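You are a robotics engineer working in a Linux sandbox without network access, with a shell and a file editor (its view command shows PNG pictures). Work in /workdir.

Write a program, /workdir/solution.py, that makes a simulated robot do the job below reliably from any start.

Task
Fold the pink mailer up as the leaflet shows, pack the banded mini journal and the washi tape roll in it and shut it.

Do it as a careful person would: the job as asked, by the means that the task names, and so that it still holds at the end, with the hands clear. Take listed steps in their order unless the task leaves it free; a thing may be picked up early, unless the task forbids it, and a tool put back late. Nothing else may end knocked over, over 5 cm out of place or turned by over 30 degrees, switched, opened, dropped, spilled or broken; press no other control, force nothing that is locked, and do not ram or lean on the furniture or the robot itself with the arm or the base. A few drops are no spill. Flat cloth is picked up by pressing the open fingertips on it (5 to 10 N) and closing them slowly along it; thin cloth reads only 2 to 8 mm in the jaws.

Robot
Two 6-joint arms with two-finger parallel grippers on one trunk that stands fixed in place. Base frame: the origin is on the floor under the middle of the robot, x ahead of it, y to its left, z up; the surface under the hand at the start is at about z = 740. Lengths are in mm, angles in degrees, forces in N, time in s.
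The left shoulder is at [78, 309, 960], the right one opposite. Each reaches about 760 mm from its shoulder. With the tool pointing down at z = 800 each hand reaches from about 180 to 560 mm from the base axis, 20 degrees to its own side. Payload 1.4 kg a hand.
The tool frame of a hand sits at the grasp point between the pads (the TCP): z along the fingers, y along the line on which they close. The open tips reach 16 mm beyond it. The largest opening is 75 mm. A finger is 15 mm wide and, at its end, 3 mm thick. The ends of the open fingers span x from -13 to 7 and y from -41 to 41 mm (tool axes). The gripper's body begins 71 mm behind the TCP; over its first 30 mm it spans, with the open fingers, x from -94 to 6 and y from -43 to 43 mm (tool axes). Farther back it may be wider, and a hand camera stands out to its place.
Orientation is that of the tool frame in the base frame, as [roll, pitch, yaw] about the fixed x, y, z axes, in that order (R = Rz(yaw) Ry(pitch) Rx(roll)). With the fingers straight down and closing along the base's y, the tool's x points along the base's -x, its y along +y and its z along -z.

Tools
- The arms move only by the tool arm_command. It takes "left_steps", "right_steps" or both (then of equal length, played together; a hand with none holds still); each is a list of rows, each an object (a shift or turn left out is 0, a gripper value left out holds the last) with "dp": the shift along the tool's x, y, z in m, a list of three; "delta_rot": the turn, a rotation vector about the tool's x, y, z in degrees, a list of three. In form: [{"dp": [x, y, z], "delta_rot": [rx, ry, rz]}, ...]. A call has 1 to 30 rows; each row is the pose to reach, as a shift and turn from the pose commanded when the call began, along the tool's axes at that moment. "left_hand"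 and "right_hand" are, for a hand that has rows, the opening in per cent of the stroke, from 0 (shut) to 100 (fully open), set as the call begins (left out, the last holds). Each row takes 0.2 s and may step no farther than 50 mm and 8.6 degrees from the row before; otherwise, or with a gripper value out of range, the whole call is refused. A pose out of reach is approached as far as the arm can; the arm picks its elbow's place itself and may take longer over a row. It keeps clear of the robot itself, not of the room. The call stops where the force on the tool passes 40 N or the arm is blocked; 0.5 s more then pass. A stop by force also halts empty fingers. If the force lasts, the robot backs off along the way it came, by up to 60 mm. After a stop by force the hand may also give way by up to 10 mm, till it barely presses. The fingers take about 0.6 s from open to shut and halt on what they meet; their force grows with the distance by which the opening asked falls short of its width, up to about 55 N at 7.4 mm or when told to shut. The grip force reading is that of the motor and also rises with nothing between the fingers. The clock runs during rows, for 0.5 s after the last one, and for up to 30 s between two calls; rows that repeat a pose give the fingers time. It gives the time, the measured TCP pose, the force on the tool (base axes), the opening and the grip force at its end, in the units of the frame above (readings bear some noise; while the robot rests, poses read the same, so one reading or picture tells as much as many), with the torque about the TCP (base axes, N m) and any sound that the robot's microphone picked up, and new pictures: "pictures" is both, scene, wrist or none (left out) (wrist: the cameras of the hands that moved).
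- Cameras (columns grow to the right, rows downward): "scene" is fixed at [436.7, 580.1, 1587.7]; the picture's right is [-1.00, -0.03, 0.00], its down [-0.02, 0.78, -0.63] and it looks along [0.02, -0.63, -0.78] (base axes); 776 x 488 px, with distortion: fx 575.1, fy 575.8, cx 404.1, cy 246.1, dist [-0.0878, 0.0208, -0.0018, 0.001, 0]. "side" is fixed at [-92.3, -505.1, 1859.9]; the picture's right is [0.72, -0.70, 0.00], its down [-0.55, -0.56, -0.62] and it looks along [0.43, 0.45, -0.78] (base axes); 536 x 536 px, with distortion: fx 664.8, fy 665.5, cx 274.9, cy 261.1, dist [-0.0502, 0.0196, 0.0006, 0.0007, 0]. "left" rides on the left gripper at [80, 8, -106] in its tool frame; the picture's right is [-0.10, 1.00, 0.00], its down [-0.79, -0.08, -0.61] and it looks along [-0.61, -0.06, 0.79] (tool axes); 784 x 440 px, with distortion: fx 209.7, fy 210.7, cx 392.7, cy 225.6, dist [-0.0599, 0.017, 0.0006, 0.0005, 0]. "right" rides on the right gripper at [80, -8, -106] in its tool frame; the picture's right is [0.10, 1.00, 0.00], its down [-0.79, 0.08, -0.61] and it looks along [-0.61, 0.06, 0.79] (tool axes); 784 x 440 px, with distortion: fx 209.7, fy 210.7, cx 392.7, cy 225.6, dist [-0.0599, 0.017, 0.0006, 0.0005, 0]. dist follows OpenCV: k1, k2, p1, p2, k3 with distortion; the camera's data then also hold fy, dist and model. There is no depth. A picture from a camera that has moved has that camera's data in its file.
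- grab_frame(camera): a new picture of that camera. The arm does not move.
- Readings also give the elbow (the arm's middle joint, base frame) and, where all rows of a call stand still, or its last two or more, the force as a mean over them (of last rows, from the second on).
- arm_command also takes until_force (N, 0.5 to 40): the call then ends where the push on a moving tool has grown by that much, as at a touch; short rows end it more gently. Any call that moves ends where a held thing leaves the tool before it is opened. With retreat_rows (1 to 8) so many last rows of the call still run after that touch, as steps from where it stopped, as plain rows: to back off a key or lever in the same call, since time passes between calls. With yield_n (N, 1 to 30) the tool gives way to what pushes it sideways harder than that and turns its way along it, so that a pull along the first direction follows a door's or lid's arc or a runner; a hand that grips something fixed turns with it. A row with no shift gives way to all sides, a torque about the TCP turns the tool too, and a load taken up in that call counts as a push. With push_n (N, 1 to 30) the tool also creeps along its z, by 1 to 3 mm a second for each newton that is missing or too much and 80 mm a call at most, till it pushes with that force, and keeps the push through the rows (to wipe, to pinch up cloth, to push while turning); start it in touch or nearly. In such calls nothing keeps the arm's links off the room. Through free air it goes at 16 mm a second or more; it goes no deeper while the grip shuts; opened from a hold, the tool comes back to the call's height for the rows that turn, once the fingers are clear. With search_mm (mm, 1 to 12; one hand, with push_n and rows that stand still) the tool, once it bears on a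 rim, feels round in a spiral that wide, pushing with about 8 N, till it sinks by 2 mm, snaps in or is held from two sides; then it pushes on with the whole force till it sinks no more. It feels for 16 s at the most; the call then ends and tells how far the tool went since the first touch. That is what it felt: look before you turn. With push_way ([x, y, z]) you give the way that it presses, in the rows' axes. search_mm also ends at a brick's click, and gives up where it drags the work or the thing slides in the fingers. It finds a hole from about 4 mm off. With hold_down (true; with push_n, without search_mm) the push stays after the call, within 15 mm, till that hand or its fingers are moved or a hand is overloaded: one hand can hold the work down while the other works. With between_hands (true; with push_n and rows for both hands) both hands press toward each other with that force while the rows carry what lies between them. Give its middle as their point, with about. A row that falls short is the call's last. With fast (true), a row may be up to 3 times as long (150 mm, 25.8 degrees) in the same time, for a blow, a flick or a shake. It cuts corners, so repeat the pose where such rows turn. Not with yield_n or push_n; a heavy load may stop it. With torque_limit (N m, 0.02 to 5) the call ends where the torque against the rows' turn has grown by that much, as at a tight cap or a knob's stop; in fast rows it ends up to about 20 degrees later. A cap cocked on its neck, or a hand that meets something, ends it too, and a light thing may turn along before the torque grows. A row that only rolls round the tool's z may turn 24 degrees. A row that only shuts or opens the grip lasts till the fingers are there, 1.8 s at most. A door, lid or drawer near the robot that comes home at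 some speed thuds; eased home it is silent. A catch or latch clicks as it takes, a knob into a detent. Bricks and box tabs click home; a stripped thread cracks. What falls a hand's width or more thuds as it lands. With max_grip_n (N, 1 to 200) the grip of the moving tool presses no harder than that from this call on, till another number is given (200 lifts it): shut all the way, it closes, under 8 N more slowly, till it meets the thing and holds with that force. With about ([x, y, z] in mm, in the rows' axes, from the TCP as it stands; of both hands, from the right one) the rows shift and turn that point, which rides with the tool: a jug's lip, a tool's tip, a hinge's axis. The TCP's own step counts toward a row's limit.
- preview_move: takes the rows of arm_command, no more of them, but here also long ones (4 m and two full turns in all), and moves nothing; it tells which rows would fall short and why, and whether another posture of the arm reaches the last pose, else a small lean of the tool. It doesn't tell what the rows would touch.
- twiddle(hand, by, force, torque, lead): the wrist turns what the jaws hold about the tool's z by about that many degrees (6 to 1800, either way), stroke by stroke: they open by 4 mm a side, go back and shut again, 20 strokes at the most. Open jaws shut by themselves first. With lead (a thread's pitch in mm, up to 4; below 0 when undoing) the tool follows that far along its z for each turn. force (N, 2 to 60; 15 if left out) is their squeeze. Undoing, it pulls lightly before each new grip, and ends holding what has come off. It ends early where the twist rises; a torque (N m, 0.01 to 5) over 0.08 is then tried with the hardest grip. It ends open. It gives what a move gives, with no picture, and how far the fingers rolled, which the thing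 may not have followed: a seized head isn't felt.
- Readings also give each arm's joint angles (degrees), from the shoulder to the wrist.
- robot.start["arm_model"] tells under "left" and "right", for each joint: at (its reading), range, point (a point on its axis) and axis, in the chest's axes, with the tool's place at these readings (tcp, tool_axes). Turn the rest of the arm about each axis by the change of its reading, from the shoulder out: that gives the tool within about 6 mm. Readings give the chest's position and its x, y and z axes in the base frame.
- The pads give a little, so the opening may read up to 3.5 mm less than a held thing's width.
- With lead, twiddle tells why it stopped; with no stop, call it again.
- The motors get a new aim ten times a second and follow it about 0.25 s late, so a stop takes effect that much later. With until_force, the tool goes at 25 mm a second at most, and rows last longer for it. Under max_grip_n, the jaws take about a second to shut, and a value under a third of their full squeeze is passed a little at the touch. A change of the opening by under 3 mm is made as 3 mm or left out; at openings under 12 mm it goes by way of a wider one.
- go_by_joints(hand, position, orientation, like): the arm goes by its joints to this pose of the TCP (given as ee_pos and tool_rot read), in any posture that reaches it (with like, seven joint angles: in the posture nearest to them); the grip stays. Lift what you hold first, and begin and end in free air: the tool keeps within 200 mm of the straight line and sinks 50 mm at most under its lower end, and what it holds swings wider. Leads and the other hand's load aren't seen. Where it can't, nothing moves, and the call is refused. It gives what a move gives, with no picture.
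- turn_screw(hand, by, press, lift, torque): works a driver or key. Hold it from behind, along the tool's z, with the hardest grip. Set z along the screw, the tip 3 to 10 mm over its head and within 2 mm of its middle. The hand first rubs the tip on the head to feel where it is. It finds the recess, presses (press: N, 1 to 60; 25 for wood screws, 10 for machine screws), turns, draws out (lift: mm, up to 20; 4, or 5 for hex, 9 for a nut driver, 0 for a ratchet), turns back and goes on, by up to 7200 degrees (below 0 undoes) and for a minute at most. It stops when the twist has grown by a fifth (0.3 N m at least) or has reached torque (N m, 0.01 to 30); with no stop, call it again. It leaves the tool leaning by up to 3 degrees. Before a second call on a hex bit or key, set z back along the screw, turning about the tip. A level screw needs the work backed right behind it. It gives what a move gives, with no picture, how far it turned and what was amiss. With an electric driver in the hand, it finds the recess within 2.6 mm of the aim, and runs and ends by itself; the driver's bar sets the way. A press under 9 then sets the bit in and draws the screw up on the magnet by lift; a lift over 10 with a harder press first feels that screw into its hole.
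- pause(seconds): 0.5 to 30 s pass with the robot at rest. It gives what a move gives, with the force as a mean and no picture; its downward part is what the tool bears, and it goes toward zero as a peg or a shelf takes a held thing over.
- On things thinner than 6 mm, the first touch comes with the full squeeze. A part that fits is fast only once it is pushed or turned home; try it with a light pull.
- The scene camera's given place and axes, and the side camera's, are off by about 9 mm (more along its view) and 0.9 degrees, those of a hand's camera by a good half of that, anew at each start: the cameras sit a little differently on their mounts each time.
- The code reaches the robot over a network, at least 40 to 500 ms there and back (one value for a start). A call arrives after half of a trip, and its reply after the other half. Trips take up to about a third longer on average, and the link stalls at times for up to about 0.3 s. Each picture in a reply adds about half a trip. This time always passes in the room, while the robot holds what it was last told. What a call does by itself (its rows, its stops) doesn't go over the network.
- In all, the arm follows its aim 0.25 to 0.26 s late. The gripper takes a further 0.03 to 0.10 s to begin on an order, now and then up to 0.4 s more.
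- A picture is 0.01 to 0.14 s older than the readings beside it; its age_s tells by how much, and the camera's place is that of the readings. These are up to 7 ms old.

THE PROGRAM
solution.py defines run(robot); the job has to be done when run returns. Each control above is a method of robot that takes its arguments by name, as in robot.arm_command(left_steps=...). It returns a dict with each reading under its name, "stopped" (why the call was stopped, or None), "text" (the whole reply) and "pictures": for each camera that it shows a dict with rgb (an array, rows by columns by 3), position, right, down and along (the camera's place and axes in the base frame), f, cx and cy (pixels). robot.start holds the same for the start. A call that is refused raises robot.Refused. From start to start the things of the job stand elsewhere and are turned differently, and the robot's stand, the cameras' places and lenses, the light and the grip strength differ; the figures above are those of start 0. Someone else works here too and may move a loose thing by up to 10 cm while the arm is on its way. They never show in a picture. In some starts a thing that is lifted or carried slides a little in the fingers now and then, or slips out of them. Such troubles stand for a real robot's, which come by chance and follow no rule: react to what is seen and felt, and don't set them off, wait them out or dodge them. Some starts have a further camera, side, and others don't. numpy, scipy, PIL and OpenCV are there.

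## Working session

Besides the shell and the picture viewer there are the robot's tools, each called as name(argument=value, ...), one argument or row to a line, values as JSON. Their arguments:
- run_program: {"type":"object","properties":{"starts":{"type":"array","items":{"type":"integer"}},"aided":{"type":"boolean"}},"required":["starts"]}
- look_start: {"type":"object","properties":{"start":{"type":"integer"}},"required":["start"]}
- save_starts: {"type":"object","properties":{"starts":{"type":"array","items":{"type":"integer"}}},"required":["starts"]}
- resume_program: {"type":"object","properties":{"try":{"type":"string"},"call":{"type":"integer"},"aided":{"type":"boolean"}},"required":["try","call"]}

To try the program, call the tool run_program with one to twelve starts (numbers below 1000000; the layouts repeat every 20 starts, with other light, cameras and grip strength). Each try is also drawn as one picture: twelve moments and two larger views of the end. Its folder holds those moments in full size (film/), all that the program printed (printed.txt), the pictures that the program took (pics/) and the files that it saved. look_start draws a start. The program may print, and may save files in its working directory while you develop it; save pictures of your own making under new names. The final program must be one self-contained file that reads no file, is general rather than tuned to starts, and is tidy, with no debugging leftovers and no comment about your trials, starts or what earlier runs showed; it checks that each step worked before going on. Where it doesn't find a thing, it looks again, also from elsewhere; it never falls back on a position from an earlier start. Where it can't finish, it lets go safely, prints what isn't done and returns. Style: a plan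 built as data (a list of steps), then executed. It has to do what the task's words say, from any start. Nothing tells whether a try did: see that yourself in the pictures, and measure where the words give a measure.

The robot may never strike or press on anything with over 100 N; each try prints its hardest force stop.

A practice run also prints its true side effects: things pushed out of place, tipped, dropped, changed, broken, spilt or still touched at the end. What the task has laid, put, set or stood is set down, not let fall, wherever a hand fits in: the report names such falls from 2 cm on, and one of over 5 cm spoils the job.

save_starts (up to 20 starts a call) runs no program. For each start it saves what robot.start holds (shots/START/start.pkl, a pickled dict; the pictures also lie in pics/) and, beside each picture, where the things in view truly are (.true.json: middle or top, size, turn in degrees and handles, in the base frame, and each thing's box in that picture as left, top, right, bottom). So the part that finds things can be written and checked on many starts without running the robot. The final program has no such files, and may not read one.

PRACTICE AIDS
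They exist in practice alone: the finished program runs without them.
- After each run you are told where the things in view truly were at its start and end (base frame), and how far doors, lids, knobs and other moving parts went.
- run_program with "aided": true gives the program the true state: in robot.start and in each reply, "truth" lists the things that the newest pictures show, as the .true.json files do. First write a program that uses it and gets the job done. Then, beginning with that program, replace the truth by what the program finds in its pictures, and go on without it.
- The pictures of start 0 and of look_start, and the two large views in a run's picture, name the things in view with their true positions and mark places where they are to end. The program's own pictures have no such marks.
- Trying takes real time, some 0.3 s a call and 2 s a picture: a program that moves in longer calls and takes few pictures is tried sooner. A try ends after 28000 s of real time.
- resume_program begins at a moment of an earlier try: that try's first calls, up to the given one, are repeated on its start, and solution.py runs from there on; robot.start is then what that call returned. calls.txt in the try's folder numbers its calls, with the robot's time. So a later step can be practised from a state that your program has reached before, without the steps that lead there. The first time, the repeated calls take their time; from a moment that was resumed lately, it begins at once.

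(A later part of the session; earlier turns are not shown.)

```bash
cd /workdir && sed -n 561,1175p solution.py | cut -c1-220
```

```text
# ---------------------------------------------------------------- seeing the mailer

NAMES = list(PANELS)
FACE = 1.5
GRID = np.array([100, 60])
PINK, BRIGHT, BLUE, BLANK = range(4)
TONES = np.float32([[0.6, -1, 0.4], [1 / 3, 1 / 3, 1 / 3], [-1, 0, 1]]).T


def panel_masks():
    masks = np.zeros((len(NAMES), 170, 201), np.uint8)
    for mask, name in zip(masks, NAMES):
        cv2.fillPoly(mask, [np.round((CORNERS[name][:, :2] + GRID) * 16).astype(np.int32)], 1, shift=4)
    return masks > 0


def rim_samples(step=5.0):
    """Points along each panel's outline: panel, place, outward direction, and the crease that lies there or -1."""
    flat, rows = Mailer(np.eye(4)).panels(), []
    for k, name in enumerate(NAMES):
        outline = CORNERS[name][:, :2]
        sense = np.sign(cv2.contourArea(outline.astype(np.float32), True))
        kin = [(other, other) for other in CREASES if PANELS[other][0] == name] + [(PANELS[name][0], name)] * (k > 0)
        for a, b in zip(outline, np.roll(outline, -1, 0)):
            length = np.linalg.norm(b - a)
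            out = sense * np.array([b[1] - a[1], a[0] - b[0], 0]) / length
            for share in (np.arange(int(length / step) - 1) + 1) / max(1, int(length / step)):
                point, fold = np.r_[a + (b - a) * share, 0], -1
                for other, owner in kin:
                    beyond = apply(inv(flat[other]) @ flat[name], point + 0.5 * out)[:2]
                    if cv2.pointPolygonTest(CORNERS[other][:, :2].astype(np.float32), tuple(map(float, beyond)), False) > 0:
                        fold = NAMES.index(owner)
                rows.append((k, point, out, fold))
    return [np.array(column) for column in zip(*rows)]


def lineage():
    """[panel, crease] is True where the panel turns with that crease."""
    table = np.eye(len(NAMES), dtype=bool)
    for k, name in enumerate(NAMES[1:], 1):
        table[k] |= table[NAMES.index(PANELS[name][0])]
    return table[:, 1:]


MASKS, CARRIED = panel_masks(), lineage()
RIM_PANEL, RIM_POINT, RIM_OUT, RIM_FOLD = rim_samples()
SPLITS = np.cumsum([len(CORNERS[name]) for name in NAMES])[:-1]


def unit(v):
    return v / np.linalg.norm(v, axis=-1, keepdims=True)


def given_pose(picture):
    T = shift(*picture['position'])
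    T[:3, :3] = Rotation.from_matrix(np.array([picture[axis] for axis in ('right', 'down', 'along')]).T).as_matrix()
    return T


class View:
    """A picture, where it was taken from and how surely (a covariance), and the balls of the robot that hide things.
    Its tones are counted from white, those of the bare table. Pink that glare has paled is restored, and where glare
    has left no colour at all the picture is blank."""

    def __init__(self, picture, pose, doubt, balls, white=None):
        self.picture, self.pose, self.doubt, self.balls = picture, pose, doubt, balls
        logs = cv2.GaussianBlur(np.log(picture['rgb'].astype(np.float32) + 8), (0, 0), 0.7)
        self.tones, self.size = logs @ TONES, np.array(logs.shape[1::-1])
        self.white = self.table_tones() if white is None else white
        self.tones -= self.white
        glare = np.interp(cv2.erode(picture['rgb'][..., 1], np.ones((5, 5))), (170, 195, 210, 222, 235), (0, 0.3, 0.8, 1.6, 2.5))
        self.tones[..., PINK] += glare * np.maximum(self.tones[..., PINK] - 0.025, 0)
        self.tones = np.dstack([self.tones, ramp(picture['rgb'][..., 1].astype(np.float32), 238, 250)])

    def table_tones(self):
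        table = np.mgrid[250:500:12, -350:450:12, TABLE:TABLE + 1].reshape(3, -1).T
        table = self.sample(self.project(table[self.shows(table)])[None])[0] if self.shows(table).sum() > 60 else self.tones[::8, ::8].reshape(-1, 3)
        table = table[table[:, BRIGHT] > np.percentile(table[:, BRIGHT], 80) - 0.5]
        return np.median(table[table[:, PINK] < np.percentile(table[:, PINK], 15) + 0.08], 0)

    def project(self, points):
        local = (points - self.pose[:3, 3]) @ self.pose[:3, :3]
        x, y = np.moveaxis(local[..., :2] / np.maximum(local[..., 2:], 1), -1, 0)
        (k1, k2, p1, p2, k3), r, p = self.picture['dist'], np.minimum(x * x + y * y, 7), self.picture
        grow = 1 + r * (k1 + r * (k2 + r * k3))
        return np.stack([p['f'] * (x * grow + 2 * p1 * x * y + p2 * (r + 2 * x * x)) + p['cx'],
                         p['fy'] * (y * grow + p1 * (r + 2 * y * y) + 2 * p2 * x * y) + p['cy']], -1)

    def sample(self, pixels):
        return cv2.remap(self.tones, pixels.astype(np.float32), None, cv2.INTER_LINEAR, borderMode=cv2.BORDER_REPLICATE)

    def shows(self, points):
        """Which points lie in the picture and are not behind the robot."""
        pixels, rays, middles = self.project(points), points - self.pose[:3, 3], self.balls[:, :3] - self.pose[:3, 3]
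        along = unit(rays) @ middles.T
        near = np.sum(middles ** 2, 1) - along ** 2 < self.balls[:, 3] ** 2
        blocked = near & (along > 0) & (along < np.linalg.norm(rays, axis=1)[:, None] + 15)
        return (pixels > 5).all(1) & (pixels < self.size - 6).all(1) & (rays @ self.pose[:3, 2] > 25) & ~blocked.any(1)

    def cast(self, frames, points):
        """How far before each point [panel, point] the line of sight meets a panel; -inf where it doesn't."""
        origin = np.einsum('kji,kj->ki', frames[:, :3, :3], self.pose[:3, 3] - frames[:, :3, 3])[:, None]
        rays = points - self.pose[:3, 3]
        local = rays @ frames[:, :3, :3]
        share = (FACE * np.sign(origin[..., 2]) - origin[..., 2]) / (local[..., 2] + 1e-9)
        cell = np.clip(origin[..., :2] + local[..., :2] * share[..., None] + GRID + 0.5, 0, [200, 169]).astype(int)
        met = MASKS[np.arange(len(frames))[:, None], cell[..., 1], cell[..., 0]] & (share > 0)
        return np.where(met, (1 - share) * np.linalg.norm(rays, axis=1), -np.inf)

    def edges(self, box):
        """The edges that the mailer should show: rim samples, their places, pixels and normals, and which are its outline."""
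        frames = frames_of(box)
        R, origin = frames[RIM_PANEL, :3, :3], frames[RIM_PANEL, :3, 3]
        side = np.sign(np.sum((self.pose[:3, 3] - origin) * R[..., 2], 1))
        bend = np.array([0] + [box.angles[name] for name in CREASES] + [0])[RIM_FOLD] * side
        local = RIM_POINT - RIM_OUT * FACE * np.tan(np.radians(np.clip(bend, 0, 130) / 2))[:, None]
        points = origin + np.einsum('nij,nj->ni', R, local) + R[..., 2] * (FACE * side)[:, None]
        sight = points - self.pose[:3, 3]
        facing = -side * np.sum(unit(sight) * R[..., 2], 1)
        index = np.flatnonzero((facing > 0.15) & ((RIM_FOLD < 0) | (np.abs(bend) > 25)))
        index = index[self.shows(points[index])]
        points, sight, R = points[index], sight[index], R[index]
        out = np.einsum('nij,nj->ni', R, RIM_OUT[index])
        along = np.cross(out, R[..., 2])
        across = unit(np.cross(along, sight))
        across *= np.sign(np.sum(across * out, 1))[:, None] * np.linalg.norm(sight, axis=1)[:, None] / self.picture['f']
        inside, outside = (self.cast(frames, points + across * k) for k in (-2, 3))
        own = RIM_PANEL[index], np.arange(len(index))
        hidden = inside.max(0) > inside[own] + 0.5
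        outside[own] = -np.inf
        behind = outside.argmax(0)
        backed = np.isfinite(outside.max(0))
        level = np.abs(np.sum(frames[behind, :3, 2] * R[..., 2], 1)) > 0.93
        covered = (outside.max(0) > 4) & (RIM_FOLD[index] < 0)
        keep = ~hidden & ~covered & ~(backed & level & (outside.max(0) > -12))
        pixels = self.project(points)
        normals = unit(self.project(points + along) - pixels) @ [[0, 1], [-1, 0]]
        normals *= np.sign(np.sum(normals * (self.project(points + across) - pixels), 1))[:, None]
        return index[keep], points[keep], pixels[keep], normals[keep], ~backed[keep]

    def match(self, pixels, normals, outline, reach):
        """Search across each edge for the picture's own: how far out it lies, and how clear it is."""
        if not len(pixels):
            return np.zeros(0), np.zeros(0)
        steps = np.arange(-reach - 2.5, reach + 2.6, 0.5)
        across = pixels[:, None] + steps[:, None] * normals[:, None]
        aside = (normals @ [[0, 1.5], [-1.5, 0]])[:, None]
        tones = sum(self.sample(across + k * aside) for k in (-1, 0, 1)) / 3
        fall, offsets = tones[:, 2:-8] - tones[:, 8:-2], steps[5:-5]
        pink = pinkness(tones[:, :-10])
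        clear = np.where(outline[:, None], fall[..., PINK] / 0.2, (np.abs(fall[..., BRIGHT]) + fall[..., PINK]) / 0.3) * pink
        clear = np.maximum(clear, np.clip(fall[..., BRIGHT] / 0.4, 0, 1) * tones[:, :-10, BLANK] - 0.1)
        rows, best = np.arange(len(pixels)), np.argmax(np.tanh(clear) * (1 - 0.5 * (offsets / reach) ** 2), 1)
        for _ in range(3):
            best = np.clip(best + np.argmax([clear[rows, np.clip(best + k, 0, len(offsets) - 1)] for k in (-1, 0, 1)], 0) - 1, 1, len(offsets) - 2)
        a, b, c = (clear[rows, best + k] for k in (-1, 0, 1))
        peak = offsets[best] + np.clip(0.25 * (a - c) / np.minimum(a - 2 * b + c, -1e-6), -0.5, 0.5)
        return peak, np.clip((b - 0.25) / 0.4, 0, 1)

    @cached_property
    def votes(self):
        """At half size: 1 where the picture is pink, -1 where it isn't, 0 where it is black, blank or behind the robot."""
        tones = self.tones[::2, ::2]
        votes = pinkness(tones) - (1 - pinkness(tones)) * ramp(tones[..., BRIGHT], -1.5, -1.1) * (1 - 0.9 * tones[..., BLANK])
        rays = self.balls[:, :3] - self.pose[:3, 3]
        ahead = unit(rays) @ self.pose[:3, 2] > 0.35
        across = unit(np.cross(rays, self.pose[:3, 2] + 1e-6))
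        ways = np.array([across * cos(a) + np.cross(unit(rays), across) * sin(a) for a in range(0, 360, 40)])
        for rim in self.project(self.balls[:, :3] + ways * self.balls[:, 3:]).transpose(1, 0, 2)[ahead]:
            cv2.fillConvexPoly(votes, np.int32(np.clip(rim / 2, -3000, 3000)), 0)
        return votes

    def overlap(self, corners):
        """How much more pink than other colours the panels with these corners cover, in pixels."""
        mask, pixels = np.zeros(self.votes.shape, np.uint8), np.int32(np.clip(self.project(corners), -4000, 4000) * 4)
        for outline in np.split(pixels, SPLITS):
            cv2.fillPoly(mask, [outline], 1, shift=3)
        return 4 * cv2.mean(self.votes, mask)[0] * cv2.countNonZero(mask)

    def support(self, box):
        """How many points of the mailer's outline should be seen, and how many of them are."""
        _, _, pixels, normals, outline = self.edges(box)
        if not outline.any():
            return np.zeros(2)
        offsets, clear = self.match(pixels[outline], normals[outline], outline[outline], 4)
        seen, inside = (clear > 0.3) & (np.abs(offsets) < 2), self.sample((pixels - 3 * normals)[None, outline])[0]
        return np.array([np.sum(seen | (inside[:, BLANK] < 0.5) & (inside[:, BRIGHT] > -1.5)), seen.sum()])


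def ramp(values, none, full):
    return np.clip((values - none) / (full - none), 0, 1)


def pinkness(tones):
    return ramp(tones[..., PINK], 0.06, 0.18)


def rosy(tones):
    return ramp(tones[..., PINK], 0.02, 0.13) * ramp(tones[..., BLUE], 0.1, -0.05)


def tinted(tones):
    return ramp(tones[..., PINK], 0.02, 0.1)


def table_top(tones):
    return np.maximum(pinkness(tones), ramp(tones[..., BRIGHT], -0.9, -0.6) * ramp(tones[..., BLUE], -0.45, -0.25))


def sky_blue(tones):
    return ramp(tones[..., BLUE], 0.15, 0.3) * ramp(tones[..., PINK], 0.06, 0.02) * ramp(tones[..., BRIGHT], -1.45, -1.1)


def green(tones):
    return ramp(tones[..., PINK], -0.03, -0.07)


def plain(tones):
    return 1 - tinted(tones) - sky_blue(tones)


def navy(tones):
    return ramp(tones[..., BRIGHT], -0.35, -0.65) * ramp(np.abs(tones[..., PINK] - 0.11), 0.1, 0.06) * ramp(tones[..., BLUE], -0.1, 0.05)


def evidence(views, likeness, grid, screen=None, inside=False):
    """How the views vote on a colour at a grid of points. What lies in line with the mailer screen is passed over;
    inside it, only what lies behind its panels."""
    votes, points = 0, grid.reshape(-1, 3)
    for view in views:
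        shown = view.shows(points)
        if screen is not None:
            shown &= view.cast(frames_of(screen), points).max(0) <= (0 if inside else -np.inf)
        votes = votes + (2 * likeness(view.sample(view.project(grid))) - 1) * shown.reshape(grid.shape[:2])
    return votes


def scan(views, likeness, parts, middle, span, cell, yaws, screen=None):
    """Search the table round middle for a thing. Its parts are (sign, dots): dots that have its colour, or that lack it.
    Gives how well the views, each adding up to 1, bear out the weakest part at the best place, and that place."""
    dots = np.vstack([part for _, part in parts])
    rim, count = int(np.hypot(*dots[:, :2].T).max() / cell) + 1, int(span / cell)
    steps = np.arange(-count - rim, count + rim + 1) * cell
    grid = np.stack(np.meshgrid(middle[0] + steps, middle[1] + steps, [TABLE], indexing='ij'), -1)[:, :, 0]
    maps = {height: evidence(views, likeness, grid + (0, 0, height), screen) for height in set(dots[:, 2])}

    def agreement(part, yaw):
        cells = np.round(apply(rot(z=yaw), part)[:, :2] / cell).astype(int) + rim
        return sum(maps[height][i:i + 2 * count + 1, k:k + 2 * count + 1] for (i, k), height in zip(cells, part[:, 2])) / len(part)

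    found = []
    for yaw in yaws:
        scores = np.array([sign * agreement(part, yaw) for sign, part in parts])
        score = (2 * scores.min(0) + scores.mean(0)) / 3
        i, k = np.unravel_index(score.argmax(), score.shape)
        found.append((score[i, k], (*grid[i + rim, k + rim, :2], yaw)))
    return max(found)


def ring(radius, x=0, y=0):
    return np.array([(x + radius * cos(a), y + radius * sin(a), 0) for a in np.linspace(0, 360, 4 + int(radius), endpoint=False)])


def line(*corners):
    return np.array([(*p, 0) for a, b in zip(corners, corners[1:]) for p in np.linspace(a, b, 10)])


def oblong(x, y):
    return line((-x, -y), (x, -y), (x, y), (-x, y), (-x, -y))


class Pattern:
    """How a thing's top looks, and how finely it has to be sought."""

    def __init__(self, likeness, parts, yaws, cell):
        self.likeness, self.parts, self.yaws, self.cell = likeness, parts, yaws, cell

    def seek(self, views, height, middle, span, screen):
        """How clearly the views show it at this height, and its frame on the table."""
        parts = [(sign, part + (0, 0, height)) for sign, part in self.parts]
        _, place = scan(views, self.likeness, parts, middle, span, self.cell, self.yaws, screen)
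        score, place = scan(views, self.likeness, parts, place, 3 * self.cell, 0.4 * self.cell, place[2] + np.arange(-6, 7, 1.5), screen)
        return score, on_table(*place)


def on_leaflet(xs, ys):
    return np.array([(x, y * cos(LEAFLET_SLOPE), y * sin(LEAFLET_SLOPE)) for x in xs for y in ys])


LEAFLET_SLOPE = 59
< truncated lines 293-326 >
    for reach in reaches:
        seen = []
        for view in views:
            index, points, pixels, normals, outline = view.edges(box)
            offsets, clear = view.match(pixels, normals, outline, reach)
            frames = frames_of(box)[RIM_PANEL[index]]
            local = np.einsum('nji,nj->ni', frames[:, :3, :3], points - frames[:, :3, 3])
            seen.append((RIM_PANEL[index], local, pixels + offsets[:, None] * normals, normals, clear * np.where(outline, 1, 0.35)))
        for scale in np.array([0.6, 0.35, 0.2]) * reach + 0.3:
            frames, A, b = frames_of(box), prior.copy(), -prior @ x
            for k, (view, (panel, local, found, normals, weight)) in enumerate(zip(views, seen)):
                points = np.einsum('nij,nj->ni', frames[panel, :3, :3], local) + frames[panel, :3, 3]
                pixels = view.project(points)
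                miss = np.sum((found - pixels) * normals, 1)
                pull = np.sum((view.project(points + 0.1 * np.eye(3)[:, None]) - pixels) * normals, 2).T * 10
                J = np.zeros((len(miss), len(x)))
                J[:, :6] = np.c_[pull, np.radians(np.cross(points - box.frame[:3, 3], pull))]
                levers = np.cross(points[:, None] - frames[1:, :3, 3], pull[:, None])
                J[:, 6:count] = np.radians(np.sum(levers * frames[1:, :3, 0], 2)) * CARRIED[panel]
                J[:, count + 6 * k:][:, :6] = -np.c_[pull, np.radians(np.cross(points - view.pose[:3, 3], pull))]
                weight = weight / (1 + (miss / scale) ** 2) ** 2 / max(2.0, reach / 2) ** 2
                A += J.T @ (J * weight[:, None])
                b += J.T @ (weight * miss)
            x = x + np.linalg.solve(A, b)
            box = Mailer(nudged(given.frame, x[:6]), {name: given.angles[name] + d for name, d in zip(CREASES, x[6:])})
            for view, start, step in zip(views, starts, x[count:].reshape(-1, 6)):
                view.pose = nudged(start, step)
    return box, inv(A)


def support(box, views):
    """The share of the mailer's outline that the views bear out."""
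    expected, seen = sum(view.support(box) for view in views)
    return seen / max(expected, 30)


def coverage(box, views):
    """A function that tells how well variants of the mailer cover the pink in the views, in square mm."""
    sizes = [np.linalg.norm(box.dots() - view.pose[:3, 3], axis=1).min() / view.picture['f'] for view in views]

    def covered(variant):
        corners = variant.corners()
        return sum(view.overlap(corners) * size ** 2 for view, size in zip(views, sizes))
    return covered


def climb(box, views, variants):
    """Go from variant to variant of the mailer for as long as it then covers the pink markedly better."""
    covered = coverage(box, views)
    for _ in range(20):
        other = max(variants(box), key=covered)
        if covered(other) < covered(box) + MARKED:
            break
        box = other
    return box


MARKED = 500
MOST_FOLDED = {'ear': 110, 'wing': 110, 'inner': 110, 'top': 100, 'flap': 100}
FLAP_STATES = [(0, 0, 0), (0, 50, 10), (25, 45, 10), (50, 50, 10), (52, 55, 63), (75, 70, 70), (90, 93, 86)]


def refolded(box):
    for name, change in product(CREASES, (-80, -40, -15, 15, 40, 80)):
        if (-75 if 'wing' in name else -20) < box.angles[name] + change < MOST_FOLDED.get(name.split()[-1], 95):
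            yield box.folded({name: box.angles[name] + change})
    for side, angles in product(HANDS, FLAP_STATES):
        yield box.folded(dict(zip((side + ' outer', side + ' top', side + ' inner'), angles)))


def displaced(box):
    for step, size in product(np.diag([1, 1, 0.5]), (-40, -12, 12, 40)):
        yield box.placed(*place_of(box.frame) + size * step)


def rolled(side):
    """The creases of a side whose inner wall is rolled in."""
    return {side + ' outer': 90, side + ' top': 93, side + ' inner': 86, side + ' front ear': 90, side + ' back ear': 90}


def locked(box):
    """The creases that rolled side walls keep from moving; no other side wall stays upright."""
    return {name: angle for side in HANDS if box.angles[side + ' outer'] > 83 for name, angle in rolled(side).items()}


def follow(box, before, views, grip=None, held=()):
    """The mailer in the views, where it is expected as box and was last seen as before.
    grip is the pose of a hand that has it aloft, and held are the panels that cannot have sprung."""
    starts = [view.pose for view in views]

    def fitted(guess, *others):
        for view, start in zip(views, starts):
            view.pose = start
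        creases = np.array([min(14, 5 + max(abs(guess.angles[name] - other.angles[name]) for other in others) / 3) for name in CREASES])
        creases[np.isin(CREASES, list(locked(guess)))] = 0.1
        return fit(guess, views, np.r_[(8, 8, 2, 0.7, 0.7, 3) if grip is None else (8, 8, 8, 5, 5, 5), creases])[0]

    def slipped(box):
        for angle in (-15, -5, 5, 15):
            yield Mailer(grip @ rot(y=angle) @ inv(grip) @ box.frame, box.angles)

    def sprung(box):
        return (other for other in refolded(box) if all(np.allclose(other.panel(name), box.panel(name)) for name in held))

    box = climb(box.placed(*place_of(box.frame)), views, displaced) if grip is None else climb(box, views, slipped)
    found = fitted(box, before)
    if grip is None and support(found, views) < 0.5:
        found = max(found, fitted(climb(find(box, views), views, displaced), before), key=coverage(box, views))
    other = climb(found, views, sprung)
    if other is not found:
        found = fitted(other.folded(locked(other)), before, found)
    return found.folded(locked(found))


# ---------------------------------------------------------------- the cameras

ARM_DOUBT = np.array([12, 6, 6, 0.7, 1, 0.7, 1, 1, 1, 3, 1.5, 2.5, 4, 4, 6, 0.5, 0.5, 0.5])
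TRUNK = np.array([(x, y, 860, 50) for x in (0, 60, 125) for y in range(-360, 361, 45)] + [(0, 0, z, 45) for z in range(900, 1500, 50)])


def spread(distance, angle):
    return np.diag(np.square([distance] * 3 + [angle] * 3))


class Eyes:
    """Takes pictures, and learns from pictures of the flat mailer where the cameras and the arms truly are."""

    def __init__(self, rig):
        self.rig = rig
        self.given = {name: given_pose(picture) for name, picture in rig.reply['pictures'].items()}
        for hand in HANDS:
            self.given[hand] = inv(rig[hand].reading) @ self.given[hand]
        self.reset()

    def reset(self):
        self.fixed = {name: pose for name, pose in self.given.items() if name not in HANDS}
        self.sightings, self.whites, self.calibrated = [], {}, False

    def doubt(self, name, trusted):
        if not self.calibrated:
            return spread(10, 3) if name in HANDS else spread(8, 0.7)
        return spread(0.6, 0.2) if name == trusted else spread(2, 0.4) if name in HANDS else spread(1.5, 0.08)

    def robot_balls(self):
        balls = [TRUNK]
        for hand, arm in self.rig.arms.items():
            q = inverse(hand, arm.pose)[0]
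            base, _, elbow = forward(hand, q)[1][:3]
            balls += [arm_shape(hand, q, arm.width), np.c_[np.linspace(base, elbow, 8), [48] * 8]]
        return np.vstack(balls)

    def place(self, name, q, push=np.zeros(6)):
        return self.rig[name].place(q, push) @ self.rig[name].mount @ self.given[name]

    def view(self, name, trusted=None, picture=None):
        picture = picture or self.rig.robot.grab_frame(camera=name)['pictures'][name]
        pose = self.place(name, self.rig[name].q, self.rig[name].push) if name in HANDS else self.fixed[name]
        balls = self.robot_balls()
        balls = balls[np.linalg.norm(balls[:, :3] - pose[:3, 3], axis=1) > balls[:, 3] + 25]
        white = np.median(self.whites[name], 0) if self.calibrated else None
        view = View(picture, pose, self.doubt(name, trusted), balls + (0, 0, 0, 6), white)
        if not self.calibrated:
            self.whites.setdefault(name, []).append(view.white)
        return view

    def views(self, names=None, trusted=None):
        return [self.view(name, trusted) for name in names or [*self.fixed, *HANDS]]

    def sighted(self, name):
        return sum(name == other for other, *_ in self.sightings)

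    def sight(self, name, view, box):
        """Note where a camera is, seen from the flat mailer. False if its picture doesn't show that well."""
        _, doubt = fit(box, [view], flat_doubt(1e-3, 1e-3), (20, 12, 8, 4, 3))
        expected, seen = view.support(box)
        if seen < max(25 if name in HANDS else 60, 0.7 * expected):
            return False
        weights = np.linalg.cholesky(inv(doubt[-6:, -6:] + spread(0.4, 0.1))).T
        self.sightings.append((name, self.rig[name].q if name in HANDS else None, inv(box.frame) @ view.pose, weights))
        return True

    def calibrate(self, box):
        """Explain all sightings by the errors of the arms and the place of the mailer, which is given back."""
        def misses(x):
            for k, hand in enumerate(HANDS):
                self.rig[hand].calibrate(x[3 + 18 * k:][:18] * ARM_DOUBT)
            frame, rows = on_table(*x[:3]), [x[3:]]
            for name, q, pose, weights in self.sightings:
                if name in HANDS:
                    rows.append(weights @ gap(self.place(name, q), frame @ pose))
                else:
                    rows.append(gap(self.given[name], frame @ pose) / np.repeat([8, 0.7], 3))
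            return np.concatenate(rows)

        x = np.concatenate([place_of(box.frame)] + [self.rig[hand].errors / ARM_DOUBT for hand in HANDS])
        miss, step, trust = misses(x), 0, 1
        J = np.array([misses(x + 0.01 * way) - miss for way in np.eye(len(x))]).T * 100
        for _ in range(10):
            step = -np.linalg.solve(J.T * trust @ J, J.T * trust @ miss)
            trust = 1 / np.hypot(1, (miss + J @ step) / 2)
        x = x + step
        misses(x)
        self.fixed.update({name: on_table(*x[:3]) @ pose for name, _, pose, _ in self.sightings if name not in HANDS})
        for arm in self.rig.arms.values():
            arm.aim = arm.pose
        return Mailer(on_table(*x[:3]))


# ---------------------------------------------------------------- pushing the flat mailer about

EDGES = [(210, 27, 0), (210, -27, 0), (180, -47.3, -90), (180, 47.3, 90), (133, 75, 0), (133, -75, 0), (60, -109, -90),
         (126.5, 170, 0), (102, 193.5, 71), (73, 226, 0), (40, 261, 90)]
BALANCE, GYRATION = np.array([0, 52, 0]), 128
STRIDE, CELL = 20, 10
OUTLINE = np.array([apply(frames_of(Mailer(np.eye(4)))[k], p) for k, p in zip(RIM_PANEL[RIM_FOLD < 0][::3], RIM_POINT[RIM_FOLD < 0][::3])])


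def push_table():
    """For each way of pushing an edge: where the fingertip bears, its way, and the motions of the mailer, stride by stride."""
    rows = []
    for (x, y, facing), s, slant in product(EDGES, (-1, 1), (-18, 0, 18)):
        out = np.array([s * cos(facing), sin(facing), 0])
        point, way = (s * x, y, 0) + 4 * out, apply(rot(z=slant), -out)
        turn = np.cross(point - BALANCE, way) / GYRATION ** 2
        speed = way + np.cross(turn, point - BALANCE)
        twist = np.zeros((4, 4))
        twist[0, 1], twist[1, 0], twist[:3, 3] = -turn[2], turn[2], way - np.cross(turn, BALANCE)
        rows.append((point, unit(speed), [expm(twist * k * STRIDE / np.linalg.norm(speed)) for k in range(11)]))
    return [np.array(column) for column in zip(*rows)]


PUSH_POINT, PUSH_WAY, PUSH_MOTION = push_table()
PUSH_TURNS = [(hand, rot(z=-90) @ leaning(hand, heading, lean, spin))
              for hand, heading, lean, spin in product(HANDS, (0, 45, 90, 135, 180), (12, 30), (-90, -45, 0, 45))]


class Pusher:
    """Plans pushes that bring the flat mailer to a place of enough merit without its touching anything."""

    def __init__(self, views, room, merit):
        self.room, self.merit = room, merit
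        grid = np.mgrid[100:700:CELL, -300:650:CELL, TABLE:TABLE + 1][..., 0].transpose(1, 2, 0).astype(float)
        self.corner = grid[0, 0, :2]
        free = cv2.erode(np.uint8((evidence(views, table_top, grid) > 0) & (room(grid) > 15)), np.ones((3, 3)))
        self.ease = []
        for hand, turn in PUSH_TURNS:
            poses = np.tile(tip_at((0, 0, 0), turn), (*grid.shape[:2], 1, 1))
            poses[..., :3, 3] += grid
            points, radii = bulk(poses)
            self.ease.append(free * np.minimum(leeways(hand, poses), (room(points) - radii).min(-1) / 3))
        self.ease = np.array(self.ease)

    def clear(self, frames):
        return self.room(np.einsum('...ij,nj->...ni', frames[..., :3, :3], OUTLINE) + frames[..., None, :3, 3]).min(-1)

    def worth(self, frames):
        return np.minimum(self.merit(frames), 3 + self.clear(frames))

    def pushes(self, frame):
        """The pushes that can be made: (frame afterwards, its merit, the risk, (way of pushing, strides, ease of each turn of the hand))."""
        frames = frame @ PUSH_MOTION
        tips = np.einsum('pkij,pj->pki', frames[..., :2, :3], PUSH_POINT) + frames[..., :2, 3]
        tips[:, 0] -= 12 * PUSH_WAY @ frame[:2, :3].T
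        cells = np.clip(np.round((tips - self.corner) / CELL).astype(int), 0, np.array(self.ease.shape[1:]) - 1)
        ease = np.minimum.accumulate(self.ease[:, cells[..., 0], cells[..., 1]], -1)
        room = self.clear(frames)
        spare = np.minimum.accumulate(room - np.minimum(room[0, 0] - 4, 3 + 0.7 * np.arange(11)), -1)
        way, strides = np.nonzero((ease.max(0) > 6) & (spare > 0) & (np.arange(11) > 0))
        merits = self.worth(frames[way, strides]) if len(way) else []
        return [(frames[p, k], merit, k / 10 + 12 / ease[:, p, k].max(), (p, k, ease[:, p, k])) for p, k, merit in zip(way, strides, merits)]

    def first_push(self, frame, wanted, middle):
        """The worth that a few pushes attain, up to the wanted one, and the first of them; the search favours places near middle."""
        fringe, best = [(frame, 0, None)], (-np.inf, -np.inf, None)
        for _ in range(4):
            found = [(after, worth, spent + risk, first or push) for place, spent, first in fringe for after, worth, risk, push in self.pushes(place)]
            best = max([best] + [(min(worth, wanted + 8) - spent, worth, first) for _, worth, spent, first in found], key=lambda row: row[0])
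            if best[1] >= wanted:
                break
            spots = {tuple(np.round(place_of(after) / (25, 25, 10))): (after, spent, first) for after, _, spent, first in sorted(found, key=lambda row: -row[2])}
            fringe = sorted(spots.values(), key=lambda row: np.linalg.norm((place_of(row[0]) - middle) * (1, 0.6, 2)))[:60]
        return min(best[1], wanted), best[2]


# ---------------------------------------------------------------- looking and getting about

TRAIL = 100
FIXTURES = {'board': (shift(), np.array([[-50, -90, -50], [50, 90, 20]])),
            'leaflet': (rot(x=LEAFLET_SLOPE), np.array([[-210, -5, -120], [210, 300, 0]]))}
```

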